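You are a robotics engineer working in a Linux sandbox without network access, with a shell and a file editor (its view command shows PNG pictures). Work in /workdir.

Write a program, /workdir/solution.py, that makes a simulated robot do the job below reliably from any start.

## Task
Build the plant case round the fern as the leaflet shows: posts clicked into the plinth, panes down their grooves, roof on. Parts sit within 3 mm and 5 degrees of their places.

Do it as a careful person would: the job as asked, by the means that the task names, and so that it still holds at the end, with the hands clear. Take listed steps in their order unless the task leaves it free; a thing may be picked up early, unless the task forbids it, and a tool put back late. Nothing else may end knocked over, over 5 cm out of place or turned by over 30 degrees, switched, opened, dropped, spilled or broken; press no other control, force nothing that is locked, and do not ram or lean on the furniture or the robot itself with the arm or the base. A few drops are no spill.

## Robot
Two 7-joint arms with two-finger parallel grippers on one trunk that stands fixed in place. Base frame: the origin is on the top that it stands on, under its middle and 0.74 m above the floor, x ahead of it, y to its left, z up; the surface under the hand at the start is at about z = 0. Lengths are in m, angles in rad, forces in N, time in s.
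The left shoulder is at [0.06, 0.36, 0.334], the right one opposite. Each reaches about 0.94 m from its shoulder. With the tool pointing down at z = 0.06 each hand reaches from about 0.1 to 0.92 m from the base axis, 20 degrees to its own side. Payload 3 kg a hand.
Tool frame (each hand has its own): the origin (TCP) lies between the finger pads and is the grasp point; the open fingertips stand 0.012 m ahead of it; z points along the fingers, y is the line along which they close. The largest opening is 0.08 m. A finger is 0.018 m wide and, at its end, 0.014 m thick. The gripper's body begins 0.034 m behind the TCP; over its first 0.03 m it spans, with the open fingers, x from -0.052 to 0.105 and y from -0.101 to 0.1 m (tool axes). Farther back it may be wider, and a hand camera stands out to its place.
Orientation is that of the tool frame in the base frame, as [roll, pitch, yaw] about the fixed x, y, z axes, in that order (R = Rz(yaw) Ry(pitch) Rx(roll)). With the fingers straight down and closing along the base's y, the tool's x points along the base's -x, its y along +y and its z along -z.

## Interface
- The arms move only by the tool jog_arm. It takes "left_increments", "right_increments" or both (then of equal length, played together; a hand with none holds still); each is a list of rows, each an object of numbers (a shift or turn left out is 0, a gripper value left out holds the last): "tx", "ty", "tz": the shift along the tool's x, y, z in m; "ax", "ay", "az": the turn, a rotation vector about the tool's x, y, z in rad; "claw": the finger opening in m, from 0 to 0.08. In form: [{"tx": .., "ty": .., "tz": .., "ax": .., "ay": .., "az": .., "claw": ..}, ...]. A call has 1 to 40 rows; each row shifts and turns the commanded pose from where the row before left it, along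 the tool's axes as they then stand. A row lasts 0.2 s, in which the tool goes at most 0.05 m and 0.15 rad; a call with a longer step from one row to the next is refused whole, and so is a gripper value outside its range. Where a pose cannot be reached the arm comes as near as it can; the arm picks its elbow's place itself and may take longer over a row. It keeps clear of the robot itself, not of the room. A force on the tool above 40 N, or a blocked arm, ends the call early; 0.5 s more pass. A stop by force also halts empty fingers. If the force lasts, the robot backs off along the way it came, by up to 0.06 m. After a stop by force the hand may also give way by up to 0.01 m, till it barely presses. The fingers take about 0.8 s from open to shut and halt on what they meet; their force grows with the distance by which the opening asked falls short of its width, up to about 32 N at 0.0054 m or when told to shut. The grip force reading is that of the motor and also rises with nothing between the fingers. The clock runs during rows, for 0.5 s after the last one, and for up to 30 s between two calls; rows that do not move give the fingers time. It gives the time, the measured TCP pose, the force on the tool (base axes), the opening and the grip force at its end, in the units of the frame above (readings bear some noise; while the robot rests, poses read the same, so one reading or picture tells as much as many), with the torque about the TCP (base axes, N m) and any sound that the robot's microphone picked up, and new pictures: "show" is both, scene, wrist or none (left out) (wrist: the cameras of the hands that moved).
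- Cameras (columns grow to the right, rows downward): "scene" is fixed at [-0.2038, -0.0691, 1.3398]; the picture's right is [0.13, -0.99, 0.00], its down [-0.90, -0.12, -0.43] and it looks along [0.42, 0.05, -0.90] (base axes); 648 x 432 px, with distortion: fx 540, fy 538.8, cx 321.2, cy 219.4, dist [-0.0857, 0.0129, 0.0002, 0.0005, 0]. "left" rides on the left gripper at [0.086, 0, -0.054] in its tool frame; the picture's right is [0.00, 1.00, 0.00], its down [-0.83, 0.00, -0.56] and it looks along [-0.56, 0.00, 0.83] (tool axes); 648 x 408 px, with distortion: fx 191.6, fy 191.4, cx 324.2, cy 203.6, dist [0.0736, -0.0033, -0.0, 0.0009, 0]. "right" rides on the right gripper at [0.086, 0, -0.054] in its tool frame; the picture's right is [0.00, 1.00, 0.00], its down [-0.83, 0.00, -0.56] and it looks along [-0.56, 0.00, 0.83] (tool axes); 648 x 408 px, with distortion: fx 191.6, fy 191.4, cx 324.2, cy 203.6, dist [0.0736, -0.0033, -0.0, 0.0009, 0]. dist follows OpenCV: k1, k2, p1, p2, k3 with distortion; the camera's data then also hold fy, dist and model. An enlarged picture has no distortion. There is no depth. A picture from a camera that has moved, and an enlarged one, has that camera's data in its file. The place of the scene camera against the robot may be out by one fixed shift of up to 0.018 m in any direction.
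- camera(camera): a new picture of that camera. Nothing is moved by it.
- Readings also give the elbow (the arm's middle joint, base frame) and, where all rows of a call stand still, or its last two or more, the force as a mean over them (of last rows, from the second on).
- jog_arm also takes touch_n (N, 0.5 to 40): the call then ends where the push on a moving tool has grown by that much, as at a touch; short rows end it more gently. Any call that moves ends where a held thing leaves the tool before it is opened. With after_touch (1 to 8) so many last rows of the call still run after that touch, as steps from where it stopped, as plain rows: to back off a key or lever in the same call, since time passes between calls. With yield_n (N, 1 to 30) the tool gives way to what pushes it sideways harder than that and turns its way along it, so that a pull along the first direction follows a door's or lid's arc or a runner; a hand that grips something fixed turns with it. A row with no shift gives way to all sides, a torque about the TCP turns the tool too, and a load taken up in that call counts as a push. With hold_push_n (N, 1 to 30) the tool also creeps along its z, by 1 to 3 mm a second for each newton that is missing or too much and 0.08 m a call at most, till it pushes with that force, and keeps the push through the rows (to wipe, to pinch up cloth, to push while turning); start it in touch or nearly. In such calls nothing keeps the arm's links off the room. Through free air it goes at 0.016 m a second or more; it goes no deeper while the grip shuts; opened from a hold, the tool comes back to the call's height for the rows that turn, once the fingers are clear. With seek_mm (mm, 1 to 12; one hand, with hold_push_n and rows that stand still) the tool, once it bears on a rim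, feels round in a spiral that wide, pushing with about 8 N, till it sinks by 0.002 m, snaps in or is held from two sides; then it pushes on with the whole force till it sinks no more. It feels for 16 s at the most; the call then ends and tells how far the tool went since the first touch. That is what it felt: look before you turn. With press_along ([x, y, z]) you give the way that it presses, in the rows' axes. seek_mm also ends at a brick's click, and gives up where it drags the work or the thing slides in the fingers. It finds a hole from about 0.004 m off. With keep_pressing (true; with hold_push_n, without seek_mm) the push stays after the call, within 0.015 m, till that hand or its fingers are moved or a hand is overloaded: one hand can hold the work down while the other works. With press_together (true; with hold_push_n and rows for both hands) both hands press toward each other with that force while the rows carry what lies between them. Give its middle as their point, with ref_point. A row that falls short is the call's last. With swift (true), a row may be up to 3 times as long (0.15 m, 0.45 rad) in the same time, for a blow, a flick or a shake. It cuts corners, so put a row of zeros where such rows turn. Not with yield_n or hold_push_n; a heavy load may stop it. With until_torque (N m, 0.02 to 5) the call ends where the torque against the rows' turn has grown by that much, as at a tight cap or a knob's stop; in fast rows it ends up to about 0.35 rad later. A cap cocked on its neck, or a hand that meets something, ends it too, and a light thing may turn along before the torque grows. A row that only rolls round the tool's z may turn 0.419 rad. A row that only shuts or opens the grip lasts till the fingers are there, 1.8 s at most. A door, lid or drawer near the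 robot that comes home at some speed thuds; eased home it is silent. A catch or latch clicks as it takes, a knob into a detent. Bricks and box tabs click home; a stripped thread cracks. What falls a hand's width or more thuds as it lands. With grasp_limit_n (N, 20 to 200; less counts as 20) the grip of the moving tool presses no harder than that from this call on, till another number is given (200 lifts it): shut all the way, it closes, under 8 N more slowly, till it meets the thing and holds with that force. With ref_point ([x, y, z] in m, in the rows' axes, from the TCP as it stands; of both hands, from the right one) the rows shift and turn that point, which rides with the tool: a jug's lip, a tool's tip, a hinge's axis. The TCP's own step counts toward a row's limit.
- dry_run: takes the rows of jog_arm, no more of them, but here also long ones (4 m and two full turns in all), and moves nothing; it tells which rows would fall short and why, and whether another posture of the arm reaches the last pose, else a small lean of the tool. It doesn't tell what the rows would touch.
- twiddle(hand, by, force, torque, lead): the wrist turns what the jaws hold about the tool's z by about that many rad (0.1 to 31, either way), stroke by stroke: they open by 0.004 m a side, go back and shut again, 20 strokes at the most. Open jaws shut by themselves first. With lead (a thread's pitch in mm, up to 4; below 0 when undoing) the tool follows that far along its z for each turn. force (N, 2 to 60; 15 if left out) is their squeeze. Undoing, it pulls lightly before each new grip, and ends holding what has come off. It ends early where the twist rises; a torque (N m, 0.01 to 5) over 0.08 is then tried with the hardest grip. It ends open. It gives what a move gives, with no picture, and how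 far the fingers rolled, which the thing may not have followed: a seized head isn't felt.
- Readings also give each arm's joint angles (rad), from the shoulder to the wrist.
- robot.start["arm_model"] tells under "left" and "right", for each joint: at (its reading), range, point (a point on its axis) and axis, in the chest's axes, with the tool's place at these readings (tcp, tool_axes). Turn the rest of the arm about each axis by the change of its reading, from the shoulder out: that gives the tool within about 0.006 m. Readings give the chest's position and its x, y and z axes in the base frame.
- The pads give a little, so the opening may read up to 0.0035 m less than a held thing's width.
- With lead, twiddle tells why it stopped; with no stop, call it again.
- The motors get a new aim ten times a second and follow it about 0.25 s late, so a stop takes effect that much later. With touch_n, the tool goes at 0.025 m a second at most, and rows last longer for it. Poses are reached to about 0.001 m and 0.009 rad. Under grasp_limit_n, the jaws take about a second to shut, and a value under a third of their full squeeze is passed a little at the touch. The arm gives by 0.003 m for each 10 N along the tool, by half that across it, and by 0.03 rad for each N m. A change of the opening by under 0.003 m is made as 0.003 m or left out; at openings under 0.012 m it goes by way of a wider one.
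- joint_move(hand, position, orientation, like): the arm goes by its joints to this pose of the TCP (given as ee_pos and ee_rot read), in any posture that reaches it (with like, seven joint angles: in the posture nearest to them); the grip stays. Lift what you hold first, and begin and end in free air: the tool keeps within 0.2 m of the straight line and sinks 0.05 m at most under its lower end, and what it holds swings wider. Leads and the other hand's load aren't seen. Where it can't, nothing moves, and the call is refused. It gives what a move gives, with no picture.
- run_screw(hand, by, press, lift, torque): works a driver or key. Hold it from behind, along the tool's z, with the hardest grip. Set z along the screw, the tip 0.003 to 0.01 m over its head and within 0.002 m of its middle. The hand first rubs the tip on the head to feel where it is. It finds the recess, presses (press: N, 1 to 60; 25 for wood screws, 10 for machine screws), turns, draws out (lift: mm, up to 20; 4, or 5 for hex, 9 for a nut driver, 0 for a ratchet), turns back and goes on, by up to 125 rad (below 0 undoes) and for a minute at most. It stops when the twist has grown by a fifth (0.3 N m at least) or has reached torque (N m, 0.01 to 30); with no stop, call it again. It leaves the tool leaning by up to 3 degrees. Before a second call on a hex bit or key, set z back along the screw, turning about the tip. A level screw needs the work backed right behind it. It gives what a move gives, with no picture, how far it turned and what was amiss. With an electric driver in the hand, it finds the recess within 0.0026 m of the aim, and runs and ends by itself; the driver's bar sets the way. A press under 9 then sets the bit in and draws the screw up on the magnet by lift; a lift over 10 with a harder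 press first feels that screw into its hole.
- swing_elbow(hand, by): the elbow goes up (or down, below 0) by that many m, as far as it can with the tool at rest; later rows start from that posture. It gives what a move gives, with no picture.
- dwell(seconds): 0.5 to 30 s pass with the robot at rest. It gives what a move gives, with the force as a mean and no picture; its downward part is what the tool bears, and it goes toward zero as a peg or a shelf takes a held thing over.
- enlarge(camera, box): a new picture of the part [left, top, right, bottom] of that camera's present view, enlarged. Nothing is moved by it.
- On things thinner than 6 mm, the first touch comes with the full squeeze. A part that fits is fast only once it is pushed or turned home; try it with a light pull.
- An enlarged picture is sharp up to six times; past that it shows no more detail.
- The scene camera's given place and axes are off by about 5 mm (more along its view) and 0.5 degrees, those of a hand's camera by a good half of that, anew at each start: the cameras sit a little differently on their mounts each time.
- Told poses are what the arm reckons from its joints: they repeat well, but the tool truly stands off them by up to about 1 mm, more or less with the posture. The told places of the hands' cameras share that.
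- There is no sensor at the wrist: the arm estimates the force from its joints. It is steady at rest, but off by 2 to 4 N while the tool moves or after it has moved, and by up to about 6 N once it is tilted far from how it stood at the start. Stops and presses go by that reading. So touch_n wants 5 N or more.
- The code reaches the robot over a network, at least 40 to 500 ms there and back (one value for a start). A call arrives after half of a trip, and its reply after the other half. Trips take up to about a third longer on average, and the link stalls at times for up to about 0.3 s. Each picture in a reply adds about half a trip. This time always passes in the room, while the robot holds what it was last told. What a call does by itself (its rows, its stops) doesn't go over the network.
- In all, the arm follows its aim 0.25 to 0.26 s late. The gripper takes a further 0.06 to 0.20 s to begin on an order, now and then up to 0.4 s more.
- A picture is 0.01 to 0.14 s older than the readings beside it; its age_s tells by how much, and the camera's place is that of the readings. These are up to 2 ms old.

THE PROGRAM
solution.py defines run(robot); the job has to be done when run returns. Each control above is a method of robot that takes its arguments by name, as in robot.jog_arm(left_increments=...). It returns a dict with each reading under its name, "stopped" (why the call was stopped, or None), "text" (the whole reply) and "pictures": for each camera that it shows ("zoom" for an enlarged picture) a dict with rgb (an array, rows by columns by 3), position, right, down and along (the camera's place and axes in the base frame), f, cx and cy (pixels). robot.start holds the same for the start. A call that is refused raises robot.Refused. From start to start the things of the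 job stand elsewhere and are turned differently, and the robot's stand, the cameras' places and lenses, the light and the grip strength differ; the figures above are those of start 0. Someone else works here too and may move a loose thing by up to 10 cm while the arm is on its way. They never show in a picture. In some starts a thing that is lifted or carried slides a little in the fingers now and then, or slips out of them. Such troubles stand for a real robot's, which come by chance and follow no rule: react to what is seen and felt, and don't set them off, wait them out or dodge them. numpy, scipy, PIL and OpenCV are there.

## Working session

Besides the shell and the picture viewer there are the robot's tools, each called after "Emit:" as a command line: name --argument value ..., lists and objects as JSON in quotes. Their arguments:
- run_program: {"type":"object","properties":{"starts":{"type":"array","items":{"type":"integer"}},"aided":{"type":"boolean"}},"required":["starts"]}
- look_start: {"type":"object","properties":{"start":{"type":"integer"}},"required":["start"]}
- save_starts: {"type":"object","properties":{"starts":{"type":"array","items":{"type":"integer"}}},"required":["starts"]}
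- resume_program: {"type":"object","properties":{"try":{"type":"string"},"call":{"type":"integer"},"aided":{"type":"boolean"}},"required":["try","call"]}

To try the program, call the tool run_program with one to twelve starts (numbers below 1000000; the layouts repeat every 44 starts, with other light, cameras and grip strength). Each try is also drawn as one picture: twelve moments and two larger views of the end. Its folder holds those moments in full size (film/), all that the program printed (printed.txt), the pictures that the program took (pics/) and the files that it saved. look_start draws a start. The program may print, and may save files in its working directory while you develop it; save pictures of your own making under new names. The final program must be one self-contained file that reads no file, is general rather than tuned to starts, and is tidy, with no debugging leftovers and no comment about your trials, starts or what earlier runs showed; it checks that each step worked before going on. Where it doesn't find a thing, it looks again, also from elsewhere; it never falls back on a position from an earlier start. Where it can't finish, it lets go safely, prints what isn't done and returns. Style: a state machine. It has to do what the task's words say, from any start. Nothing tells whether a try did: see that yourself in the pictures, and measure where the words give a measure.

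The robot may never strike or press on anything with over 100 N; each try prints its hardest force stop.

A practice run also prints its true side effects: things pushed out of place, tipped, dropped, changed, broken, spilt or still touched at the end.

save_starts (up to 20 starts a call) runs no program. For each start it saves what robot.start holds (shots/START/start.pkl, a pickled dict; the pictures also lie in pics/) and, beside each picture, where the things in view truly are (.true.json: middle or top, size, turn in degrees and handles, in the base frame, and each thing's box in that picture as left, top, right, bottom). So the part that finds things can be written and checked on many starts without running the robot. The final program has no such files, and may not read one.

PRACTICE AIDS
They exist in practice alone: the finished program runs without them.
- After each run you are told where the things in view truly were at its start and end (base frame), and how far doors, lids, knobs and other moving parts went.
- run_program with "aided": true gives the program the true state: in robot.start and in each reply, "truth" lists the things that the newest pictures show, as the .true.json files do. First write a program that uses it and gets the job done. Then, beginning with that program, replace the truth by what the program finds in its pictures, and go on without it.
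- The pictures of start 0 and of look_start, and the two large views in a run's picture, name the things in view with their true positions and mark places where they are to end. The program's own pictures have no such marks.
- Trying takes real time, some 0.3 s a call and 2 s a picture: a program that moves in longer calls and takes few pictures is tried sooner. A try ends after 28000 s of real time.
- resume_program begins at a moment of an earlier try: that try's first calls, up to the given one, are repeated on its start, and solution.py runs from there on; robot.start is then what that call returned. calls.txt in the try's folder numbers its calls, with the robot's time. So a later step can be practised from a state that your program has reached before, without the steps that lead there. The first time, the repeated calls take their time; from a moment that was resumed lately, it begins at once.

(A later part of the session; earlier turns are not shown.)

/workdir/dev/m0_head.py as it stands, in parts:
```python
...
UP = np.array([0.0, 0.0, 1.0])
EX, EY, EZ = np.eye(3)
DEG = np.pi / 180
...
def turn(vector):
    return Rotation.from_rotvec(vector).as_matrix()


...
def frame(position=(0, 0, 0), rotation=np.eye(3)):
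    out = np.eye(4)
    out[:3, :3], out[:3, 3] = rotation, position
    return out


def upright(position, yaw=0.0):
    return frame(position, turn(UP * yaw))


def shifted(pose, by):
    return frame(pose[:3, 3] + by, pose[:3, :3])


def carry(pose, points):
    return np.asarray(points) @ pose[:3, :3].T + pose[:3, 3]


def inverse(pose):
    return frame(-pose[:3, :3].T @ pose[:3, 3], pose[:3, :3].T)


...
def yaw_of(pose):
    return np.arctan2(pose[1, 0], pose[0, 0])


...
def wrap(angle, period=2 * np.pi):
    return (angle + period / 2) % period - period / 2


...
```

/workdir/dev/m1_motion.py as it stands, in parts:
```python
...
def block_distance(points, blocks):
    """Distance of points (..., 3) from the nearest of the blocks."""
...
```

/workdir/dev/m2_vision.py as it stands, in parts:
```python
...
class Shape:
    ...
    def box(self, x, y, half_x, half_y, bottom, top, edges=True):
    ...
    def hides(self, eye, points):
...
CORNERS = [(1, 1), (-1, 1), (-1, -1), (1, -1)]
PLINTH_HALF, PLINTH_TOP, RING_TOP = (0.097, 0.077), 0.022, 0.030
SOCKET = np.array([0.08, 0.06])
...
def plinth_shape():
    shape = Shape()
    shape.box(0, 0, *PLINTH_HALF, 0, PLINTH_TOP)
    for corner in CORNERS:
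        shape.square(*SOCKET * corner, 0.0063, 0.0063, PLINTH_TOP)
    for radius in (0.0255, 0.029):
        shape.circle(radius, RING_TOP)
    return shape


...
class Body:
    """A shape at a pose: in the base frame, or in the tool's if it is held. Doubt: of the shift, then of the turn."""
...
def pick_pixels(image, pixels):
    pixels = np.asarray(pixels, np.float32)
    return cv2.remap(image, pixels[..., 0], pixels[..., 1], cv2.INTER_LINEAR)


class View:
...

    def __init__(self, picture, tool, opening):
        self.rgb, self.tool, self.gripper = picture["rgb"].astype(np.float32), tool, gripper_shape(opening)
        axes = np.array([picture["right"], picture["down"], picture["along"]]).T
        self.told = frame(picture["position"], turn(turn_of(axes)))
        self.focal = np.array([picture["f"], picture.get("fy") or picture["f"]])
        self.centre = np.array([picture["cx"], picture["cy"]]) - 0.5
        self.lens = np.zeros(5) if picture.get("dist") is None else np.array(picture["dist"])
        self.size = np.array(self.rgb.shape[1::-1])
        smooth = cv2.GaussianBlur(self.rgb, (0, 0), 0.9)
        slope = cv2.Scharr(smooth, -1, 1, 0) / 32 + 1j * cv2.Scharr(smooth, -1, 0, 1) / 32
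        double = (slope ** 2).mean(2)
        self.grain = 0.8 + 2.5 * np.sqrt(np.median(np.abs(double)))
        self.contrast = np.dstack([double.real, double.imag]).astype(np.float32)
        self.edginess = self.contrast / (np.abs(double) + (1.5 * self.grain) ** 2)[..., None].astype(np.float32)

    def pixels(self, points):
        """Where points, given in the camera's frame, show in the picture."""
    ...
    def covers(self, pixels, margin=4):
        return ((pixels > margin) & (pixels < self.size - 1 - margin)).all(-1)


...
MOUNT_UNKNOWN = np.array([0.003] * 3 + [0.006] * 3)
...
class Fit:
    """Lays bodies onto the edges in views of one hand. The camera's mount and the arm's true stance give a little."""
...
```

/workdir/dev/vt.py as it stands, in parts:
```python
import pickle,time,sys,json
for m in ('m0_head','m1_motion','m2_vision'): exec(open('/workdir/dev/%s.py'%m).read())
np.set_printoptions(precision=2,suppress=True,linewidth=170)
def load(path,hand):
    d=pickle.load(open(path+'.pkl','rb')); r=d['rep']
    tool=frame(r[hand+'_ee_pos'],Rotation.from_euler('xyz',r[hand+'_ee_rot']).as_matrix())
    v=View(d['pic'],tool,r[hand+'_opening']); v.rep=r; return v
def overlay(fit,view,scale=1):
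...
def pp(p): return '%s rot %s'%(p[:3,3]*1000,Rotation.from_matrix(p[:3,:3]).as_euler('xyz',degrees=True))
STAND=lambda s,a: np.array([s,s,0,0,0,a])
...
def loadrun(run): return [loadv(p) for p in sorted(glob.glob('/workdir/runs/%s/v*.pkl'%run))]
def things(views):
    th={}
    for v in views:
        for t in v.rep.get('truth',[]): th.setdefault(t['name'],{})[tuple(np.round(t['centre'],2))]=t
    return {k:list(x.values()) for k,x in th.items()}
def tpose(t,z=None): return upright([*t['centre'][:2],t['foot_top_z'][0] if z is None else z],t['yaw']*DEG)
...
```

View /workdir/view/m1.png

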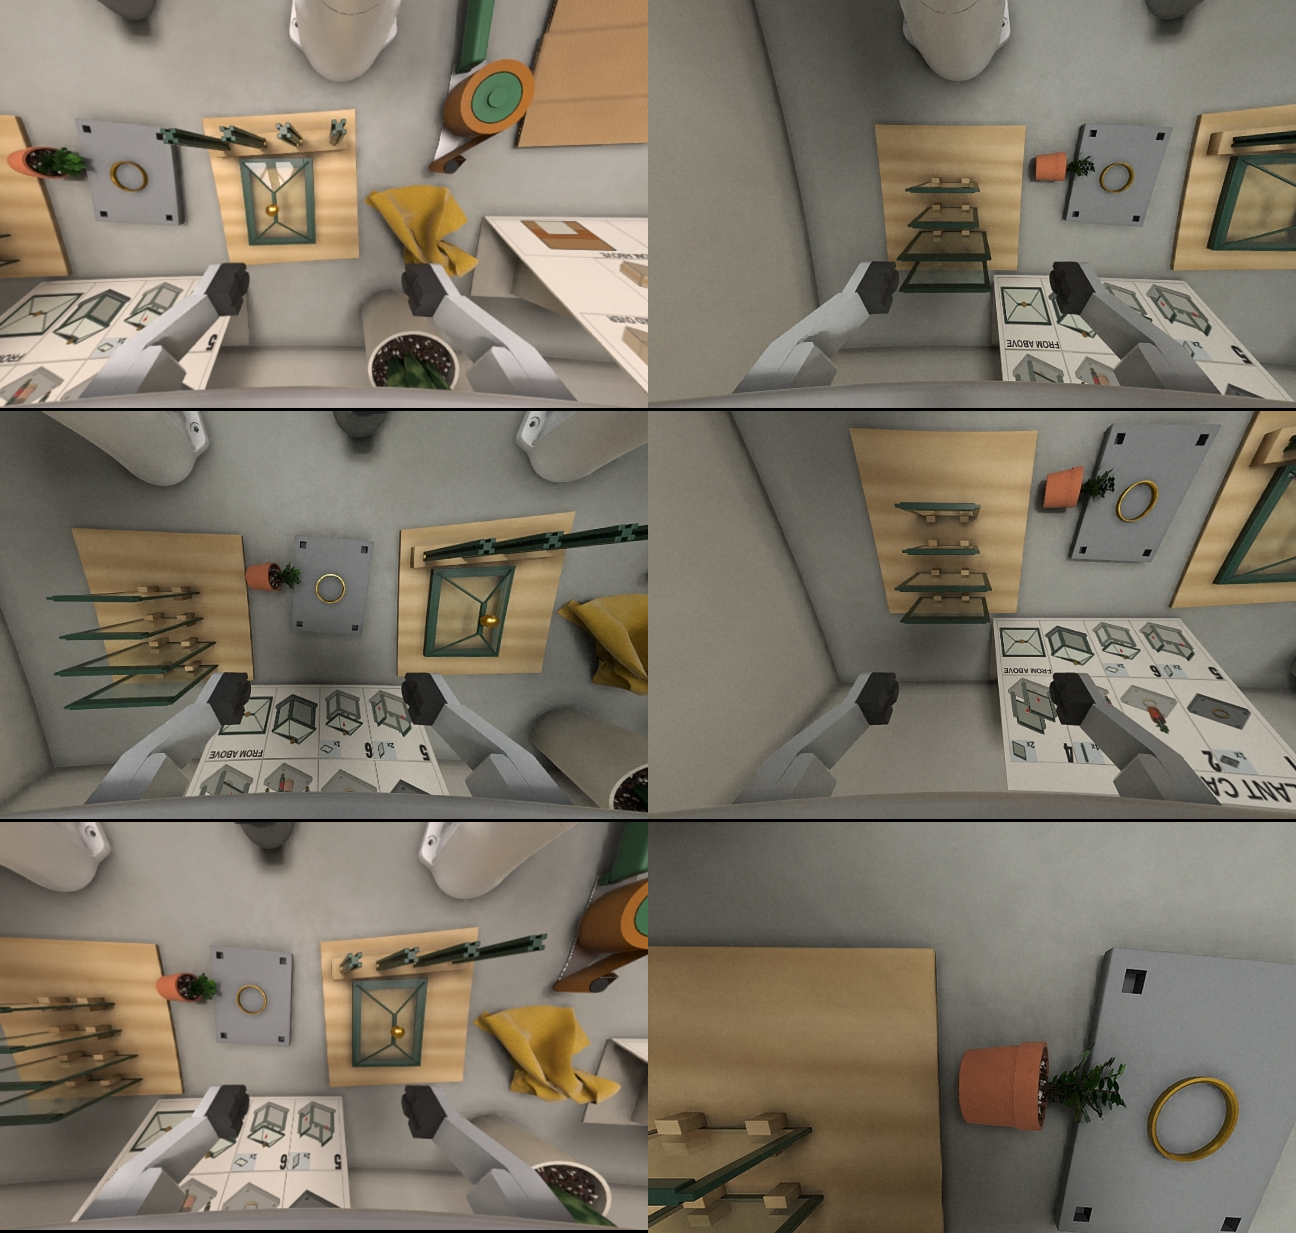

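Emit:
run_program --starts '[46,5,12,26,33,41,50,39]' --aided true

```text
start 46: the program ran to its end; ended at 47 s after 43 calls; force stops 0; side effects: none; picture: runs/014_start46/film.png
truly, at the start (base frame, m): slate plinth middle [0.355, -0.043, 0.015], turned 179.0 degrees; potted button fern middle [0.234, -0.143, 0.027], turned 14.0 degrees; long pane middle [0.489, -0.375, 0.075], turned -90.0 degrees; short pane middle [0.324, -0.375, 0.075], turned -90.0 degrees; short pane middle [0.379, -0.375, 0.075], turned -90.0 degrees; long pane middle [0.434, -0.375, 0.075], turned -90.0 degrees; hipped roof middle [0.358, 0.301, 0.047], turned -89.0 degrees; corner post middle [0.239, 0.341, 0.087], turned -85.0 degrees; corner post middle [0.245, 0.271, 0.087], turned -85.0 degrees; corner post middle [0.252, 0.201, 0.087], turned -85.0 degrees; corner post middle [0.258, 0.132, 0.087], turned -85.0 degrees; case leaflet middle [0.644, -0.074, 0.133], turned -89.0 degrees; right case parts board middle [0.37, -0.375, 0.019], turned -90.0 degrees; left case parts board middle [0.353, 0.246, 0.014], turned -85.0 degrees; potted snake plant middle [0.652, 0.485, 0.289], turned 90.0 degrees
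truly, at the end (base frame, m): slate plinth middle [0.355, -0.043, 0.015], turned 179.0 degrees; potted button fern middle [0.234, -0.143, 0.027], turned 14.0 degrees; long pane middle [0.489, -0.375, 0.075], turned -90.0 degrees; short pane middle [0.324, -0.375, 0.075], turned -90.0 degrees; short pane middle [0.379, -0.375, 0.075], turned -90.0 degrees; long pane middle [0.434, -0.375, 0.075], turned -90.0 degrees; hipped roof middle [0.358, 0.301, 0.047], turned -89.0 degrees; corner post middle [0.239, 0.341, 0.087], turned -85.0 degrees; corner post middle [0.245, 0.271, 0.087], turned -85.0 degrees; corner post middle [0.252, 0.201, 0.087], turned -85.0 degrees; corner post middle [0.258, 0.132, 0.087], turned -85.0 degrees; right case parts board middle [0.37, -0.375, 0.019], turned -90.0 degrees; case leaflet middle [0.644, -0.074, 0.133], turned -89.0 degrees

start 5: the program ran to its end; ended at 53 s after 43 calls; force stops 0; side effects: none; picture: runs/014_start5/film.png
truly, at the start (base frame, m): slate plinth middle [0.323, -0.029, 0.015], turned -27.0 degrees; long pane middle [0.488, -0.325, 0.075], turned -90.0 degrees; short pane middle [0.323, -0.325, 0.075], turned -90.0 degrees; short pane middle [0.378, -0.325, 0.075], turned -90.0 degrees; long pane middle [0.433, -0.325, 0.075], turned -90.0 degrees; hipped roof middle [0.402, 0.321, 0.047], turned -126.0 degrees; corner post middle [0.248, 0.388, 0.087], turned -90.0 degrees; corner post middle [0.248, 0.318, 0.087], turned -90.0 degrees; corner post middle [0.248, 0.248, 0.087], turned -90.0 degrees; corner post middle [0.248, 0.178, 0.087], turned -90.0 degrees; potted snake plant middle [0.653, 0.535, 0.289], turned 90.0 degrees; case leaflet middle [0.646, 0.001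, 0.133], turned -90.0 degrees; left case parts board middle [0.353, 0.283, 0.014], turned -90.0 degrees; yellow cloth middle [0.448, 0.598, 0.025], its own corners [[0.516, 0.662, 0.001], [0.461, 0.578, 0.001], [0.366, 0.466, 0.001], [0.409, 0.691, 0.004]], 25% lying open; right case parts board middle [0.37, -0.325, 0.019], turned -90.0 degrees
truly, at the end (base frame, m): slate plinth middle [0.323, -0.029, 0.015], turned -27.0 degrees; potted button fern middle [0.143, -0.195, 0.051], turned 11.0 degrees; long pane middle [0.488, -0.325, 0.075], turned -90.0 degrees; short pane middle [0.323, -0.325, 0.075], turned -90.0 degrees; short pane middle [0.378, -0.325, 0.075], turned -90.0 degrees; long pane middle [0.433, -0.325, 0.075], turned -90.0 degrees; hipped roof middle [0.402, 0.321, 0.047], turned -126.0 degrees; corner post middle [0.248, 0.388, 0.087], turned -90.0 degrees; corner post middle [0.248, 0.318, 0.087], turned -90.0 degrees; corner post middle [0.248, 0.248, 0.087], turned -90.0 degrees; corner post middle [0.248, 0.178, 0.087], turned -90.0 degrees; right case parts board middle [0.37, -0.325, 0.019], turned -90.0 degrees; case leaflet middle [0.646, 0.001, 0.133], turned -90.0 degrees

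start 12: the program ran to its end; ended at 49 s after 43 calls; force stops 0; side effects: none; picture: runs/014_start12/film.png
truly, at the start (base frame, m): slate plinth middle [0.315, 0.031, 0.015], turned -159.0 degrees; long pane middle [0.488, -0.275, 0.075], turned -90.0 degrees; short pane middle [0.323, -0.275, 0.075], turned -90.0 degrees; short pane middle [0.378, -0.275, 0.075], turned -90.0 degrees; long pane middle [0.433, -0.275, 0.075], turned -90.0 degrees; hipped roof middle [0.448, 0.413, 0.047], turned -178.0 degrees; corner post middle [0.247, 0.437, 0.087], turned -89.0 degrees; corner post middle [0.249, 0.367, 0.087], turned -89.0 degrees; corner post middle [0.25, 0.297, 0.087], turned -89.0 degrees; corner post middle [0.252, 0.227, 0.087], turned -89.0 degrees; case leaflet middle [0.648, 0.014, 0.133], turned -90.0 degrees; potted snake plant middle [0.653, 0.585, 0.289], turned 90.0 degrees; left case parts board middle [0.354, 0.334, 0.014], turned -89.0 degrees; right case parts board middle [0.37, -0.275, 0.019], turned -90.0 degrees; yellow cloth middle [0.448, 0.648, 0.025], its own corners [[0.516, 0.712, 0.001], [0.461, 0.628, 0.001], [0.366, 0.516, 0.001], [0.409, 0.741, 0.004]], 25% lying open
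truly, at the end (base frame, m): slate plinth middle [0.315, 0.031, 0.015], turned -159.0 degrees; potted button fern middle [0.159, -0.206, 0.051], turned 62.0 degrees; long pane middle [0.488, -0.275, 0.075], turned -90.0 degrees; short pane middle [0.323, -0.275, 0.075], turned -90.0 degrees; short pane middle [0.378, -0.275, 0.075], turned -90.0 degrees; long pane middle [0.433, -0.275, 0.075], turned -90.0 degrees; hipped roof middle [0.448, 0.413, 0.047], turned -178.0 degrees; corner post middle [0.247, 0.437, 0.087], turned -89.0 degrees; corner post middle [0.249, 0.367, 0.087], turned -89.0 degrees; corner post middle [0.25, 0.297, 0.087], turned -89.0 degrees; corner post middle [0.252, 0.227, 0.087], turned -89.0 degrees; right case parts board middle [0.37, -0.275, 0.019], turned -90.0 degrees; case leaflet middle [0.648, 0.014, 0.133], turned -90.0 degrees

start 26: the program ran to its end; ended at 48 s after 44 calls; force stops 0; side effects: none; picture: runs/014_start26/film.png
truly, at the start (base frame, m): slate plinth middle [0.317, 0.107, 0.015], turned 20.0 degrees; long pane middle [0.488, -0.225, 0.075], turned -90.0 degrees; short pane middle [0.323, -0.225, 0.075], turned -90.0 degrees; short pane middle [0.378, -0.225, 0.075], turned -90.0 degrees; long pane middle [0.433, -0.225, 0.075], turned -90.0 degrees; hipped roof middle [0.506, 0.388, 0.047], turned -4.0 degrees; corner post middle [0.265, 0.49, 0.087], turned -90.0 degrees; corner post middle [0.265, 0.42, 0.087], turned -90.0 degrees; corner post middle [0.265, 0.35, 0.087], turned -90.0 degrees; corner post middle [0.265, 0.28, 0.087], turned -90.0 degrees; case leaflet middle [0.64, 0.08, 0.133], turned -90.0 degrees; potted snake plant middle [0.653, 0.635, 0.289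], turned 90.0 degrees; right case parts board middle [0.37, -0.225, 0.019], turned -90.0 degrees; left case parts board middle [0.37, 0.385, 0.014], turned -90.0 degrees; yellow cloth middle [0.448, 0.698, 0.025], its own corners [[0.516, 0.762, 0.001], [0.461, 0.678, 0.001], [0.366, 0.566, 0.001], [0.409, 0.791, 0.004]], 25% lying open
truly, at the end (base frame, m): slate plinth middle [0.317, 0.107, 0.015], turned 20.0 degrees; potted button fern middle [0.233, -0.209, 0.06], turned 89.0 degrees; long pane middle [0.488, -0.225, 0.075], turned -90.0 degrees; short pane middle [0.323, -0.225, 0.075], turned -90.0 degrees; short pane middle [0.378, -0.225, 0.075], turned -90.0 degrees; long pane middle [0.433, -0.225, 0.075], turned -90.0 degrees; hipped roof middle [0.506, 0.388, 0.047], turned -4.0 degrees; corner post middle [0.265, 0.49, 0.087], turned -90.0 degrees; corner post middle [0.265, 0.42, 0.087], turned -90.0 degrees; corner post middle [0.265, 0.35, 0.087], turned -90.0 degrees; corner post middle [0.265, 0.28, 0.087], turned -90.0 degrees; right case parts board middle [0.37, -0.225, 0.019], turned -90.0 degrees; case leaflet middle [0.64, 0.08, 0.133], turned -90.0 degrees

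start 33: the program ran to its end; ended at 49 s after 43 calls; force stops 0; side effects: none; picture: runs/014_start33/film.png
truly, at the start (base frame, m): slate plinth middle [0.323, -0.084, 0.015], turned 65.0 degrees; potted button fern middle [0.128, -0.126, 0.027], turned -82.0 degrees; long pane middle [0.489, -0.375, 0.075], turned -90.0 degrees; short pane middle [0.324, -0.375, 0.075], turned -90.0 degrees; short pane middle [0.379, -0.375, 0.075], turned -90.0 degrees; long pane middle [0.434, -0.375, 0.075], turned -90.0 degrees; hipped roof middle [0.39, 0.239, 0.047], turned 47.0 degrees; corner post middle [0.246, 0.342, 0.087], turned -89.0 degrees; corner post middle [0.247, 0.272, 0.087], turned -89.0 degrees; corner post middle [0.249, 0.202, 0.087], turned -89.0 degrees; corner post middle [0.251, 0.132, 0.087], turned -89.0 degrees; case leaflet middle [0.646, -0.082, 0.133], turned -91.0 degrees; potted snake plant middle [0.652, 0.485, 0.289], turned 90.0 degrees; right case parts board middle [0.37, -0.375, 0.019], turned -90.0 degrees; left case parts board middle [0.353, 0.239, 0.014], turned -89.0 degrees
truly, at the end (base frame, m): slate plinth middle [0.323, -0.084, 0.015], turned 65.0 degrees; potted button fern middle [0.128, -0.126, 0.027], turned -82.0 degrees; long pane middle [0.489, -0.375, 0.075], turned -90.0 degrees; short pane middle [0.324, -0.375, 0.075], turned -90.0 degrees; short pane middle [0.379, -0.375, 0.075], turned -90.0 degrees; long pane middle [0.434, -0.375, 0.075], turned -90.0 degrees; hipped roof middle [0.39, 0.239, 0.047], turned 47.0 degrees; corner post middle [0.246, 0.342, 0.087], turned -89.0 degrees; corner post middle [0.247, 0.272, 0.087], turned -89.0 degrees; corner post middle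 [0.249, 0.202, 0.087], turned -89.0 degrees; corner post middle [0.251, 0.132, 0.087], turned -89.0 degrees; right case parts board middle [0.37, -0.375, 0.019], turned -90.0 degrees; case leaflet middle [0.646, -0.082, 0.133], turned -91.0 degrees

start 41: the program ran to its end; ended at 49 s after 43 calls; force stops 0; side effects: none; picture: runs/014_start41/film.png
truly, at the start (base frame, m): slate plinth middle [0.383, -0.048, 0.015], turned 163.0 degrees; potted button fern middle [0.224, -0.339, 0.06], turned 113.0 degrees; long pane middle [0.488, -0.375, 0.075], turned -90.0 degrees; short pane middle [0.323, -0.375, 0.075], turned -90.0 degrees; short pane middle [0.378, -0.375, 0.075], turned -90.0 degrees; long pane middle [0.433, -0.375, 0.075], turned -90.0 degrees; hipped roof middle [0.438, 0.291, 0.047], turned -75.0 degrees; corner post middle [0.254, 0.356, 0.087], turned -92.0 degrees; corner post middle [0.252, 0.286, 0.087], turned -92.0 degrees; corner post middle [0.249, 0.216, 0.087], turned -92.0 degrees; corner post middle [0.247, 0.146, 0.087], turned -92.0 degrees; case leaflet middle [0.64, -0.07, 0.133], turned -90.0 degrees; potted snake plant middle [0.653, 0.485, 0.289], turned 90.0 degrees; right case parts board middle [0.37, -0.375, 0.019], turned -90.0 degrees; left case parts board middle [0.355, 0.247, 0.014], turned -92.0 degrees
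truly, at the end (base frame, m): slate plinth middle [0.383, -0.048, 0.015], turned 163.0 degrees; potted button fern middle [0.224, -0.339, 0.06], turned 113.0 degrees; long pane middle [0.488, -0.375, 0.075], turned -90.0 degrees; short pane middle [0.323, -0.375, 0.075], turned -90.0 degrees; short pane middle [0.378, -0.375, 0.075], turned -90.0 degrees; long pane middle [0.433, -0.375, 0.075], turned -90.0 degrees; hipped roof middle [0.438, 0.291, 0.047], turned -75.0 degrees; corner post middle [0.254, 0.356, 0.087], turned -92.0 degrees; corner post middle [0.252, 0.286, 0.087], turned -92.0 degrees; corner post middle [0.249, 0.216, 0.087], turned -92.0 degrees; corner post middle [0.247, 0.146, 0.087], turned -92.0 degrees; right case parts board middle [0.37, -0.375, 0.019], turned -90.0 degrees; case leaflet middle [0.64, -0.07, 0.133], turned -90.0 degrees

start 50: the program ran to its end; ended at 53 s after 43 calls; force stops 0; side effects: none; picture: runs/014_start50/film.png
truly, at the start (base frame, m): slate plinth middle [0.394, -0.069, 0.015], turned 173.0 degrees; potted button fern middle [0.158, -0.23, 0.027], turned 75.0 degrees; long pane middle [0.488, -0.375, 0.075], turned -90.0 degrees; short pane middle [0.323, -0.375, 0.075], turned -90.0 degrees; short pane middle [0.378, -0.375, 0.075], turned -90.0 degrees; long pane middle [0.433, -0.375, 0.075], turned -90.0 degrees; hipped roof middle [0.378, 0.175, 0.047], turned 169.0 degrees; corner post middle [0.238, 0.338, 0.087], turned -87.0 degrees; corner post middle [0.241, 0.268, 0.087], turned -87.0 degrees; corner post middle [0.244, 0.199, 0.087], turned -87.0 degrees; corner post middle [0.248, 0.129, 0.087], turned -87.0 degrees; case leaflet middle [0.648, -0.09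, 0.133], turned -90.0 degrees; right case parts board middle [0.37, -0.375, 0.019], turned -90.0 degrees; left case parts board middle [0.348, 0.238, 0.014], turned -87.0 degrees; potted snake plant middle [0.653, 0.485, 0.289], turned 90.0 degrees
truly, at the end (base frame, m): slate plinth middle [0.394, -0.069, 0.015], turned 173.0 degrees; potted button fern middle [0.158, -0.23, 0.027], turned 75.0 degrees; long pane middle [0.488, -0.375, 0.075], turned -90.0 degrees; short pane middle [0.323, -0.375, 0.075], turned -90.0 degrees; short pane middle [0.378, -0.375, 0.075], turned -90.0 degrees; long pane middle [0.433, -0.375, 0.075], turned -90.0 degrees; hipped roof middle [0.378, 0.175, 0.047], turned 169.0 degrees; corner post middle [0.238, 0.338, 0.087], turned -87.0 degrees; corner post middle [0.241, 0.268, 0.087], turned -87.0 degrees; corner post middle [0.244, 0.199, 0.087], turned -87.0 degrees; corner post middle [0.248, 0.129, 0.087], turned -87.0 degrees; right case parts board middle [0.37, -0.375, 0.019], turned -90.0 degrees; case leaflet middle [0.648, -0.09, 0.133], turned -90.0 degrees

start 39: the program ran to its end; ended at 48 s after 43 calls; force stops 0; side effects: none; picture: runs/014_start39/film.png
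truly, at the start (base frame, m): slate plinth middle [0.264, -0.016, 0.015], turned 103.0 degrees; potted button fern middle [0.067, -0.17, 0.051], turned -45.0 degrees; long pane middle [0.439, -0.325, 0.075], turned -90.0 degrees; short pane middle [0.274, -0.325, 0.075], turned -90.0 degrees; short pane middle [0.329, -0.325, 0.075], turned -90.0 degrees; long pane middle [0.384, -0.325, 0.075], turned -90.0 degrees; hipped roof middle [0.326, 0.255, 0.047], turned 97.0 degrees; corner post middle [0.2, 0.383, 0.087], turned -87.0 degrees; corner post middle [0.204, 0.313, 0.087], turned -87.0 degrees; corner post middle [0.208, 0.244, 0.087], turned -87.0 degrees; corner post middle [0.212, 0.174, 0.087], turned -87.0 degrees; potted snake plant middle [0.602, 0.535, 0.289], turned 90.0 degrees; case leaflet middle [0.59, -0.02, 0.133], turned -90.0 degrees; right case parts board middle [0.32, -0.325, 0.019], turned -90.0 degrees; left case parts board middle [0.311, 0.285, 0.014], turned -87.0 degrees
truly, at the end (base frame, m): slate plinth middle [0.264, -0.016, 0.015], turned 103.0 degrees; potted button fern middle [0.067, -0.17, 0.051], turned -45.0 degrees; long pane middle [0.439, -0.325, 0.075], turned -90.0 degrees; short pane middle [0.274, -0.325, 0.075], turned -90.0 degrees; short pane middle [0.329, -0.325, 0.075], turned -90.0 degrees; long pane middle [0.384, -0.325, 0.075], turned -90.0 degrees; hipped roof middle [0.326, 0.255, 0.047], turned 97.0 degrees; corner post middle [0.2, 0.383, 0.087], turned -87.0 degrees; corner post middle [0.204, 0.313, 0.087], turned -87.0 degrees; corner post middle [0.208, 0.244, 0.087], turned -87.0 degrees; corner post middle [0.212, 0.174, 0.087], turned -87.0 degrees; right case parts board middle [0.32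, -0.325, 0.019], turned -90.0 degrees; case leaflet middle [0.59, -0.02, 0.133], turned -90.0 degrees
```

```bash
cd /workdir; cat > /tmp/t5.py <<'EOF'
exec(open('/workdir/dev/vt.py').read())
import os
out={}
for run in sorted(os.listdir('runs')):
    if run[:3] not in ('013','014'): continue
    V=loadrun(run); th=things(V); PL=tpose(th['slate plinth'][0])
    for h in ('left','right'):
        C=[v for v in V if v.hand==h and v.label=='cal']
        if len(C)<6: continue
        b=Body(plinth_shape(),PL,STAND(.004,.03)); f=Fit(C,[b],np.eye(4),mount_doubt=MOUNT_UNKNOWN).run(); out[run,h]=f.mount
        b2=Body(plinth_shape(),PL,STAND(.004,.03)); f2=Fit(C[:3],[b2],np.eye(4),mount_doubt=MOUNT_UNKNOWN).run()
        print(run,h,'%.2f'%b.support,'mount',pp(f.mount),'low-all',pp(inverse(f.mount)@f2.mount))
pickle.dump(out,open('dev/mounts.pkl','wb'))
EOF
python3 - <<'EOF'
import re
s=open('/workdir/dev/m2_vision.py').read()
s=s.replace("shape.box(0, 0, *PLINTH_HALF, 0, PLINTH_TOP)","shape.box(0, 0, *PLINTH_HALF, 0, PLINTH_TOP - 0.0002)").replace("(0.097, 0.077), 0.022, 0.030","(0.0966, 0.0766), 0.022, 0.0296").replace("0.0063, 0.0063, PL","0.0062, 0.0062, PL").replace("(0.0255, 0.029)","(0.0254, 0.0292)")
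open('/workdir/dev/m2_vision.py','w').write(s)
EOF
python3 /tmp/t5.py
```

```text
013_start1 left 0.61 mount [ 2.86 -3.68 -0.37] rot [ 0.01 -0.12 -0.15] low-all [-0.3   0.01 -0.05] rot [-0.    0.08  0.07]
013_start1 right 0.63 mount [0.77 1.63 0.23] rot [ 0.07 -0.05 -0.04] low-all [ 0.01 -0.3  -0.11] rot [-0.09 -0.   -0.01]
013_start16 left 0.62 mount [-0.14 -0.59  3.53] rot [ 0.01 -0.14 -0.07] low-all [-0.39 -0.04 -0.21] rot [-0.05  0.1   0.07]
013_start16 right 0.62 mount [-1.08  0.34  1.9 ] rot [0.06 0.06 0.06] low-all [ 0.1  -0.1  -0.12] rot [-0.04 -0.02 -0.03]
013_start37 left 0.63 mount [-1.    3.89 -2.78] rot [0.13 0.02 0.04] low-all [-0.1  -0.27 -0.02] rot [-0.07  0.03  0.01]
013_start37 right 0.54 mount [-4.34  1.55 -6.72] rot [-0.   -0.19 -0.05] low-all [-0.04  0.2  -0.06] rot [0.05 0.01 0.01]
014_start12 left 0.62 mount [ 1.51 -0.65 -4.11] rot [-0.11  0.09  0.04] low-all [ 0.12 -0.22 -0.05] rot [-0.06 -0.02 -0.04]
014_start12 right 0.63 mount [-0.72  0.9  -1.11] rot [ 0.05 -0.14 -0.11] low-all [-0.01 -0.1  -0.06] rot [-0.03  0.    0.02]
014_start26 left 0.59 mount [ 3.97 -3.72 -4.07] rot [ 0.08 -0.12 -0.21] low-all [-0.06  0.26 -0.1 ] rot [0.06 0.02 0.01]
014_start26 right 0.64 mount [-0.42  0.94  1.85] rot [ 0.08 -0.17 -0.15] low-all [-0.2   0.08 -0.06] rot [0.01 0.05 0.05]
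014_start33 left 0.56 mount [-1.76  0.77 -2.91] rot [-0.01 -0.08 -0.03] low-all [-0.09  0.17  0.02] rot [0.05 0.03 0.01]
014_start33 right 0.61 mount [-1.45 -0.85 -1.61] rot [ 0.21 -0.1  -0.04] low-all [-0.05 -0.   -0.05] rot [-0.01  0.02  0.  ]
014_start39 left 0.62 mount [1.43 1.71 2.97] rot [ 0.29 -0.16 -0.14] low-all [-0.53 -0.04 -0.06] rot [-0.02  0.14  0.1 ]
014_start39 right 0.57 mount [ 1.2  -1.57  2.36] rot [-0.17 -0.07 -0.05] low-all [ 0.01  0.02 -0.04] rot [-0.  0. -0.]
014_start41 left 0.62 mount [0.27 1.59 3.74] rot [0.01 0.09 0.03] low-all [-0.09 -0.11  0.05] rot [-0.02  0.03  0.02]
014_start41 right 0.62 mount [-0.35  1.16 -1.76] rot [0.23 0.03 0.03] low-all [ 0.09 -0.38 -0.02] rot [-0.1  -0.02 -0.02]
014_start46 left 0.60 mount [-0.47 -2.52  3.32] rot [ 0.09 -0.17 -0.1 ] low-all [-0.05 -0.06 -0.19] rot [-0.05  0.01  0.02]
014_start46 right 0.66 mount [ 0.88 -0.6   0.93] rot [ 0.33 -0.   -0.04] low-all [ 0.06 -0.03 -0.05] rot [-0.01 -0.02  0.01]
014_start5 left 0.62 mount [-0.37 -0.06  1.36] rot [-0.06 -0.17 -0.11] low-all [-0.25  0.34 -0.03] rot [0.09 0.06 0.05]
014_start5 right 0.67 mount [1.3  3.64 1.06] rot [-0.08 -0.13 -0.1 ] low-all [-0.15 -0.01  0.04] rot [0.01 0.04 0.02]
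014_start50 left 0.59 mount [-0.13 -1.97 -3.26] rot [ 0.42 -0.09 -0.04] low-all [-0.   -0.32 -0.12] rot [-0.1  0.  -0. ]
014_start50 right 0.62 mount [-0.04 -1.49  5.41] rot [ 0.34 -0.02 -0.03] low-all [ 0.12 -0.07 -0.15] rot [-0.04 -0.03 -0.02]
```

```bash
cd /workdir; cat >> dev/vt.py <<'EOF'
MOUNTS=pickle.load(open('/workdir/dev/mounts.pkl','rb'))
EOF
cat > /tmp/t6.py <<'EOF'
exec(open('/workdir/dev/vt.py').read())
from collections import defaultdict
D=defaultdict(list); ims=[]
for run in sorted(set(k[0] for k in MOUNTS)):
    V=loadrun(run); th=things(V)
    for v in [v for v in V if v.label=='survey']:
        L=np.log(cv2.GaussianBlur(v.rgb,(0,0),0.7)+10); L-=np.median(L.reshape(-1,3),0); F=np.dstack([L[...,0]-L[...,1],L[...,2]-L[...,1],L[...,1]]).astype(np.float32)
        cam=v.told@MOUNTS[run,v.hand]
        def samp(name,pose,pts):
            P=carry(pose,pts); X=carry(inverse(cam),P); u=v.pixels(X); b=inverse(v.tool)
            ok=v.covers(u)&~v.gripper.hides(carry(b,cam[:3,3]),carry(b,P))&(np.hypot(*(X[:,:2]/X[:,2:]).T)<1.1)
            if ok.any(): D[name]+=list(pick_pixels(F,u[ok][None])[0])
        for t in th['corner post']: samp('posttop',tpose(t),[[0,0,.15]]); samp('post',tpose(t),[[0,0,z] for z in (.06,.09,.12)])
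        for t in th['long pane']: samp('rail',tpose(t),[[x,0,.127] for x in (-.04,0,.04)]); samp('glass',tpose(t),[[x,0,.07] for x in (-.04,0,.04)])
        t=th['hipped roof'][0]; samp('rim',tpose(t),[[.085,0,.011],[-.085,0,.011],[0,.066,.011],[0,-.066,.011]]); samp('knob',tpose(t),[[x,y,.068] for x in(-.004,.004) for y in(-.004,.004)])
        t=th['slate plinth'][0]; samp('ring',tpose(t),[[.0273*np.cos(a),.0273*np.sin(a),.029] for a in range(6)]); samp('slate',tpose(t),[[.05,.04,.022],[-.05,-.04,.022]]); samp('socket',tpose(t),[[*SOCKET*c,.022] for c in CORNERS])
        t=th['potted button fern'][0]
        if t['tilt']<5: samp('pot',tpose(t),[[0,0,.01],[0,0,.02]]); samp('leaf',tpose(t),[[0,0,.085]])
        t=th['right case parts board'][0]; samp('wood',upright([*t['centre'][:2],0]),[[-.1,-.12,.009],[-.08,.13,.009]])
        t=th['case leaflet'][0]; samp('leaflet',upright([*t['centre'][:2],0]),[[-.09+.135*z/.265,y,z] for z in(.02,.05,.1) for y in(-.15,-.05,.05,.15)])
        if len(ims)<6 and run in('014_start26','014_start50','014_start33') and v.path[-7:-4] in('004','008'): ims.append(np.clip(np.dstack([128+F[...,1]*120,128+F[...,2]*80,128+F[...,0]*250]),0,255).astype(np.uint8))
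for k,a in D.items():
    a=np.array(a); print('%8s'%k,len(a),'r',np.percentile(a[:,0],[3,20,50,80,97]),'b',np.percentile(a[:,1],[3,20,50,80,97]),'l',np.percentile(a[:,2],[3,20,50,80,97]))
EOF
python3 /tmp/t6.py
```

```text
 posttop 88 r [-0.3  -0.21 -0.17 -0.14 -0.11] b [-0.03  0.01  0.03  0.04  0.05] l [-0.41 -0.27 -0.12 -0.07  0.03]
    post 314 r [-0.28 -0.18 -0.12 -0.03  0.05] b [-0.23 -0.19 -0.13 -0.05  0.02] l [-1.76 -1.49 -1.07 -0.49 -0.18]
     rim 125 r [-0.31 -0.26 -0.23 -0.19 -0.04] b [-0.15 -0.05 -0.03 -0.    0.03] l [-0.63 -0.52 -0.41 -0.3  -0.06]
    knob 120 r [0.03 0.11 0.18 0.23 0.25] b [-1.07 -0.98 -0.71 -0.48 -0.26] l [-0.45 -0.34 -0.09  0.32  0.53]
    ring 307 r [0.01 0.06 0.09 0.13 0.19] b [-0.59 -0.32 -0.22 -0.14 -0.03] l [-0.62 -0.42 -0.28 -0.09  0.26]
   slate 102 r [-0.07 -0.06 -0.05 -0.04 -0.04] b [0.07 0.09 0.1  0.11 0.11] l [-0.18 -0.08 -0.01  0.04  0.09]
  socket 194 r [-0.21 -0.08 -0.06 -0.04 -0.  ] b [0.04 0.08 0.1  0.12 0.14] l [-1.84 -1.54 -1.24 -0.79 -0.57]
 leaflet 363 r [-0.08 -0.05 -0.02  0.    0.1 ] b [-0.27 -0.    0.02  0.04  0.06] l [-0.48 -0.25 -0.07  0.29  0.43]
    rail 176 r [-0.37 -0.32 -0.26 -0.23 -0.14] b [-0.13 -0.1  -0.08 -0.06 -0.03] l [-1.02 -0.91 -0.72 -0.57 -0.42]
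   glass 210 r [-0.03  0.01  0.08  0.1   0.12] b [-0.23 -0.21 -0.2  -0.09 -0.06] l [-0.57 -0.45 -0.32 -0.21 -0.06]
    wood 75 r [0.11 0.12 0.14 0.16 0.17] b [-0.25 -0.24 -0.22 -0.21 -0.19] l [-0.27 -0.19  0.07  0.21  0.27]
     pot 38 r [-0.48 -0.21  0.12  0.41  0.44] b [-0.71 -0.3  -0.16 -0.02  0.05] l [-2.3  -1.83 -0.84 -0.57 -0.46]
    leaf 15 r [-0.56 -0.51 -0.44 -0.34 -0.28] b [-0.72 -0.64 -0.52 -0.43 -0.39] l [-1.68 -1.49 -1.02 -0.75 -0.52]
```

```bash
cd /workdir; cat > dev/m2b_find.py <<'EOF'

# ---------------------------------------------------------------- finding things by their colours

GREEN, CLAY, LEAF, BRASS, WARM, DARK, PAPER, WEIGHT = range(8)
CELL = 0.003
BENCH = np.array([[-0.12, -0.72], [0.78, 0.75]])


def ramp(value, low, high):
    return np.clip((value - low) / (high - low), 0, 1)


def colour_layers(view):
    """How much each pixel looks like each material, times what the pixel counts for."""
    level = np.log(cv2.GaussianBlur(view.rgb, (0, 0), 0.7) + 10)
    level -= np.median(level[::4, ::4].reshape(-1, 3), 0)
    red, blue, light = level[..., 0] - level[..., 1], level[..., 2] - level[..., 1], level[..., 1]
    grid = np.mgrid[2:view.size[0]:4, 2:view.size[1]:4].T
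    rays = cv2.undistortPoints(((grid - view.centre) / view.focal).reshape(-1, 1, 2), np.eye(3), view.lens)[:, 0]
    camera = inverse(view.tool) @ view.camera
    free = ~view.gripper.hides(camera[:3, 3], carry(camera, np.c_[rays, np.ones(len(rays))]))
    weight = cv2.resize(cv2.erode(free.reshape(grid.shape[:2]).astype(np.float32), None), tuple(view.size))
    layers = [ramp(-red - 0.06 * np.minimum(light, 0), 0.08, 0.2) * ramp(blue, -0.45, -0.3),
              ramp(red, 0.22, 0.34) * ramp(blue, -0.6, -0.4),
              ramp(-red, 0.1, 0.25) * ramp(-blue, 0.2, 0.35),
              ramp(-blue, 0.3, 0.55) * ramp(red, -0.05, 0.05),
              ramp(red - blue, -0.08, 0.25),
              ramp(-light, 0.3, 1.0),
              ramp(light - cv2.GaussianBlur(light, (0, 0), 25), 0.0, 0.2) * ramp(red - blue, 0.25, 0.15),
              np.ones_like(red)]
    return (np.dstack(layers) * weight[..., None]).astype(np.float32)


class Survey:
    """Several wide views, projected onto level sheets above the bench, on which things are sought by their marks."""

    def __init__(self, views):
        self.views, self.layers, self.sheets = views, [colour_layers(view) for view in views], {}
        self.grid = np.moveaxis(np.mgrid[BENCH[0, 0]:BENCH[1, 0]:CELL, BENCH[0, 1]:BENCH[1, 1]:CELL], 0, 2)

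    def sheet(self, level):
        if level not in self.sheets:
            points = np.dstack([self.grid, np.full(self.grid.shape[:2], level * 0.005)]).astype(np.float32)
            total = 0
            for view, layers in zip(self.views, self.layers):
                local = carry(inverse(view.camera).astype(np.float32), points)
                pixels = view.pixels(local)
                nearness = (0.3 / np.linalg.norm(local, axis=2, keepdims=True)) ** 2
                total = total + np.dstack([pick_pixels(half, pixels) for half in np.dsplit(layers, 2)]) * nearness
            self.sheets[level] = np.moveaxis(total / (total[..., WEIGHT:] + 0.03), 2, 0).astype(np.float32, order="C")
        return self.sheets[level]

    def find(self, marks, rests, count=1, apart=0.03, taken=()):
        """The best (score, pose) pairs for marks (x, y, z, material, weight) among the rests, anywhere on the bench."""
        border = 45
        rows, columns = np.array(self.grid.shape[:2]) - 2 * border
        best, which = np.full((rows, columns), -np.inf, np.float32), np.zeros((rows, columns), int)
        for k, rest in enumerate(rests):
            score = np.zeros((rows, columns), np.float32)
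            for (x, y, z), (material, weight) in zip(carry(rest, marks[:, :3]), marks[:, 3:]):
                i, j = border + round(x / CELL), border + round(y / CELL)
                sheet = self.sheet(round(z / 0.005))[int(material)]
                score += np.float32(weight) * sheet[i:i + rows, j:j + columns]
            which[score > best] = k
            best = np.maximum(best, score)
        places = np.dstack([self.grid[border:-border, border:-border], np.zeros((rows, columns))])
        if len(taken):
            best[block_distance(places + 0.001 * UP, taken) <= 0] = -np.inf
        found = []
        for _ in range(count):
            at = np.unravel_index(np.argmax(best), best.shape)
            found.append((best[at] / np.maximum(marks[:, 4], 0).sum(), shifted(rests[which[at]], places[at])))
            best[np.linalg.norm(places - places[at], axis=2) < apart] = -np.inf
        return found


def spots(material, weight, points):
    """Marks at these points that share one weight."""
    return np.array([(*point, material, weight / len(points)) for point in points])


def round_about(radius, z, count=8, x=0.0, y=0.0):
    return [(x + radius * np.cos(a), y + radius * np.sin(a), z) for a in np.arange(count) * 2 * np.pi / count]


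def turned(rest, period, step):
    return [upright((0, 0, 0), yaw * DEG) @ rest for yaw in np.arange(0, period, step)]


PLINTH_MARKS = np.vstack([
    spots(WARM, 1, round_about(0.0273, 0.029, 12)),
    spots(WARM, -1, round_about(0.04, PLINTH_TOP) + [(0.06 * a, 0.045 * b, PLINTH_TOP) for a, b in CORNERS]),
    spots(DARK, 1, [(*SOCKET * corner, PLINTH_TOP) for corner in CORNERS]),
    spots(DARK, -1, [(*(SOCKET - back) * corner, PLINTH_TOP) for corner in CORNERS for back in 0.016 * np.eye(2)])])
FERN_MARKS = np.vstack([
    spots(CLAY, 2, [point for z in (0.008, 0.022, 0.036) for point in round_about(0.016, z, 6)]),
    spots(CLAY, -1.5, round_about(0.04, 0.025) + [(0, 0, -0.02), (0, 0, 0.075)]),
    spots(LEAF, 1, [(0, 0, z) for z in (0.07, 0.08, 0.09)])])
POST_MARKS = np.vstack([
    spots(GREEN, 1, [(0, 0, z) for z in (0.03, 0.06, 0.09, 0.12)]),
    spots(GREEN, 1, round_about(0.006, 0.148, 4)),
    spots(GREEN, -1.5, round_about(0.021, 0.148) + round_about(0.021, 0.1, 4) + [(0, 0, 0.175)])])
ROOF_MARKS = np.vstack([
    spots(GREEN, 2, [(x, 0.067 * b, 0.011) for x in np.linspace(-0.085, 0.085, 5) for b in (-1, 1)]
          + [(0.087 * a, y, 0.011) for y in (-0.035, 0, 0.035) for a in (-1, 1)]),
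    spots(GREEN, -2, [(x, y * b, 0.011) for x in (-0.05, 0, 0.05) for y in (0.045, 0.084) for b in (-1, 1)]
          + [(x * a, y, 0.011) for y in (-0.03, 0.03) for x in (0.062, 0.104) for a in (-1, 1)]),
    spots(BRASS, 1, round_about(0.004, 0.066, 4))])
LEAFLET_HALF, LEAFLET_SLOPE, LEAFLET_TOP = 0.21, 0.51, 0.265
LEAFLET_MARKS = np.vstack([
    spots(PAPER, 1, [(0.004, y, 0.008) for y in np.linspace(-0.13, 0.13, 9)]),
    spots(PAPER, -1, [(-0.012, y, 0.0) for y in np.linspace(-0.13, 0.13, 9)])])


def pane_marks(half):
    rail = np.linspace(-half + 0.01, half - 0.01, 7)
    return np.vstack([
        spots(GREEN, 1, [(x, 0, 0.127) for x in rail]),
        spots(GREEN, 1, [(side * (half - 0.005), 0, z) for side in (-1, 1) for z in (0.04, 0.07, 0.1)]),
        spots(GREEN, -0.7, [(x, y, 0.131) for x in rail[1::2] for y in (-0.013, 0.013)]),
        spots(GREEN, -0.7, [(side * (half + 0.008), 0, z) for side in (-1, 1) for z in (0.1, 0.127)]),
        spots(GREEN, -0.3, [(x, 0, 0.07) for x in rail[2:5]])])
EOF
python3 - <<'EOF'
s=open('/workdir/dev/m2_vision.py').read()
s=s.replace('''    def __init__(self, picture, tool, opening):''','''    def __init__(self, picture, tool, opening, mount):''')
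s=s.replace('''        self.focal = np.array([picture["f"]''','''        self.camera = self.told @ mount
        self.focal = np.array([picture["f"]''')
open('/workdir/dev/m2_vision.py','w').write(s)
s=open('/workdir/dev/vt.py').read()
s=s.replace("r[hand+'_opening'])","r[hand+'_opening'],np.eye(4))").replace("'m2_vision')","'m2_vision','m2b_find')")
open('/workdir/dev/vt.py','w').write(s)
EOF
cat > /tmp/t7.py <<'EOF'
exec(open('/workdir/dev/vt.py').read())
for run in sorted(set(k[0] for k in MOUNTS)):
    V=loadrun(run); th=things(V); t0=time.time()
    W=[v for v in V if v.label=='survey']; S=Survey([W[0],W[1],W[2],W[4]])
    def rep(name,found,period):
        out=[]
        for s,p in found:
            c=carry(p,[0,0,.05]) if 'fern' in name else p[:3,3]
            t=min(th[name],key=lambda t:np.linalg.norm(np.array(t['centre'][:2])-c[:2])); d=np.linalg.norm(np.array(t['centre'][:2])-c[:2])
            out.append('%.2f(%.0f,%.0f)'%(s,d*1000,wrap(yaw_of(p)/DEG-t['yaw'],period)) if d<.03 else '[%.2f]'%s)
        print(name.split()[-2][:4]+name.split()[-1],*out,end=' | ')
    print(run,end=' ')
    rep('slate plinth',S.find(PLINTH_MARKS,turned(frame(),180,3),2),180)
    rep('hipped roof',S.find(ROOF_MARKS,turned(frame([0,0,.009]),180,5),2),180)
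    rep('long pane',S.find(pane_marks(.0745),turned(frame([0,0,.009]),180,5),3),180)
    rep('short pane',S.find(pane_marks(.0545),turned(frame([0,0,.009]),180,5),3),180)
    rep('corner post',S.find(POST_MARKS,[frame([0,0,.012])],5),1)
    rep('potted button fern',S.find(FERN_MARKS,[frame([0,0,.004])],2,.06),1)
    rep('potted button fern',S.find(FERN_MARKS,turned(frame([0,0,.028],turn(EY*90*DEG)),360,15),2,.08),1)
    s,p=S.find(LEAFLET_MARKS,[frame()])[0]; print('leaflet %.2f'%s,p[:2,3]-th['case leaflet'][0]['centre'][:2],th['potted button fern'][0]['tilt'],'%.1fs'%(time.time()-t0))
EOF
python3 /tmp/t7.py
```

```text
013_start1 slatplinth 0.70(2,1) [0.39] | hipproof 0.83(6,-2) [0.44] | longpane 0.65(3,-5) 0.49(1,0) [0.42] | shorpane [0.55] 0.50(1,0) [0.48] | cornpost 0.54(4,0) [0.53] [0.47] 0.44(9,0) [0.44] | buttfern 0.56(23,0) [0.36] | buttfern 0.75(7,0) [0.37] | leaflet 0.94 [-0.09 -0.  ] 90 2.4s
013_start16 slatplinth 0.76(2,1) [0.41] | hipproof 0.87(6,-2) [0.38] | longpane 0.65(5,-5) 0.47(6,0) [0.46] | shorpane [0.60] [0.57] 0.51(3,0) | cornpost 0.67(6,0) 0.58(6,0) 0.52(1,0) [0.46] 0.45(5,0) | buttfern [0.42] [0.26] | buttfern 0.71(6,-0) [0.31] | leaflet 0.92 [-0.09 -0.01] 73 2.2s
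013_start37 slatplinth 0.68(4,0) [0.44] | hipproof 0.88(4,0) [0.43] | longpane 0.64(10,-5) 0.50(5,0) [0.47] | shorpane [0.55] [0.54] 0.49(6,0) | cornpost 0.59(7,0) 0.52(4,0) 0.49(2,0) [0.48] [0.44] | buttfern 0.64(11,0) [0.32] | buttfern 0.43(5,0) [0.37] | leaflet 0.93 [-0.09  0.07] 0 2.1s
014_start12 slatplinth 0.78(2,0) [0.41] | hipproof 0.84(3,-2) [0.46] | longpane 0.64(9,0) 0.53(2,0) [0.40] | shorpane [0.58] [0.54] 0.49(4,0) | cornpost [0.47] 0.46(4,0) [0.44] [0.43] [0.43] | buttfern 0.64(8,0) [0.04] | buttfern 0.48(5,0) 0.24(9,0) | leaflet 0.93 [-0.09  0.06] 0 2.4s
014_start26 slatplinth 0.70(2,-2) [0.48] | hipproof 0.80(6,-1) [0.48] | longpane 0.67(2,0) 0.57(1,0) [0.40] | shorpane [0.58] [0.58] [0.49] | cornpost 0.54(9,0) [0.52] 0.48(5,0) [0.43] [0.43] | buttfern 0.66(6,0) [0.02] | buttfern 0.45(8,0) 0.25(8,0) | leaflet 0.96 [-0.09  0.06] 0 2.1s
014_start33 slatplinth 0.70(5,1) [0.43] | hipproof 0.81(3,3) [0.41] | longpane 0.71(3,0) 0.52(1,0) [0.42] | shorpane [0.62] [0.59] 0.55(3,0) | cornpost 0.55(6,0) 0.52(7,0) 0.49(2,0) [0.47] [0.45] | buttfern 0.59(14,0) [0.30] | buttfern 0.76(3,0) [0.32] | leaflet 0.90 [-0.08  0.06] 90 1.9s
014_start39 slatplinth 0.71(2,-1) [0.39] | hipproof 0.80(3,-2) [0.40] | longpane 0.60(2,0) 0.51(3,0) [0.43] | shorpane [0.50] [0.50] 0.49(3,0) | cornpost 0.56(1,0) [0.52] 0.48(3,0) [0.46] 0.44(4,0) | buttfern 0.67(7,0) [0.29] | buttfern 0.51(9,0) [0.43] | leaflet 0.92 [-0.09 -0.01] 0 1.7s
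014_start41 slatplinth 0.79(4,-1) [0.42] | hipproof 0.94(4,0) [0.52] | longpane 0.75(2,0) 0.56(1,0) [0.42] | shorpane [0.66] [0.60] 0.53(3,0) | cornpost 0.59(8,0) 0.59(4,0) [0.47] 0.47(8,0) [0.47] | buttfern 0.62(11,0) [0.39] | buttfern 0.41(20,0) [0.36] | leaflet 0.96 [-0.09  0.06] 0 2.2s
014_start46 slatplinth 0.79(2,1) [0.44] | hipproof 0.83(7,-1) [0.49] | longpane 0.70(0,0) 0.53(5,0) [0.44] | shorpane [0.59] [0.58] 0.56(4,0) | cornpost 0.58(7,0) 0.52(2,0) 0.50(6,0) 0.46(7,0) [0.46] | buttfern [0.51] [0.33] | buttfern 0.78(6,0) [0.38] | leaflet 0.95 [-0.08 -0.01] 90 2.1s
014_start5 slatplinth 0.82(2,0) [0.40] | hipproof 0.88(3,1) [0.45] | longpane 0.71(5,-5) 0.60(4,0) [0.40] | shorpane [0.58] 0.57(3,0) 0.54(2,0) | cornpost 0.54(3,0) [0.52] 0.52(5,0) [0.47] [0.47] | buttfern 0.62(5,0) [0.31] | buttfern 0.50(9,0) [0.38] | leaflet 0.93 [-0.09 -0.  ] 0 2.1s
014_start50 slatplinth 0.74(8,1) [0.40] | hipproof 0.87(6,1) [0.38] | longpane 0.71(3,-5) 0.45(4,-5) [0.45] | shorpane [0.63] [0.56] 0.49(3,0) | cornpost 0.67(7,0) 0.63(1,0) 0.48(7,0) 0.48(7,0) [0.45] | buttfern 0.55(24,0) [0.30] | buttfern 0.73(9,0) [0.33] | leaflet 0.95 [-0.08  0.02] 92 2.0s
```

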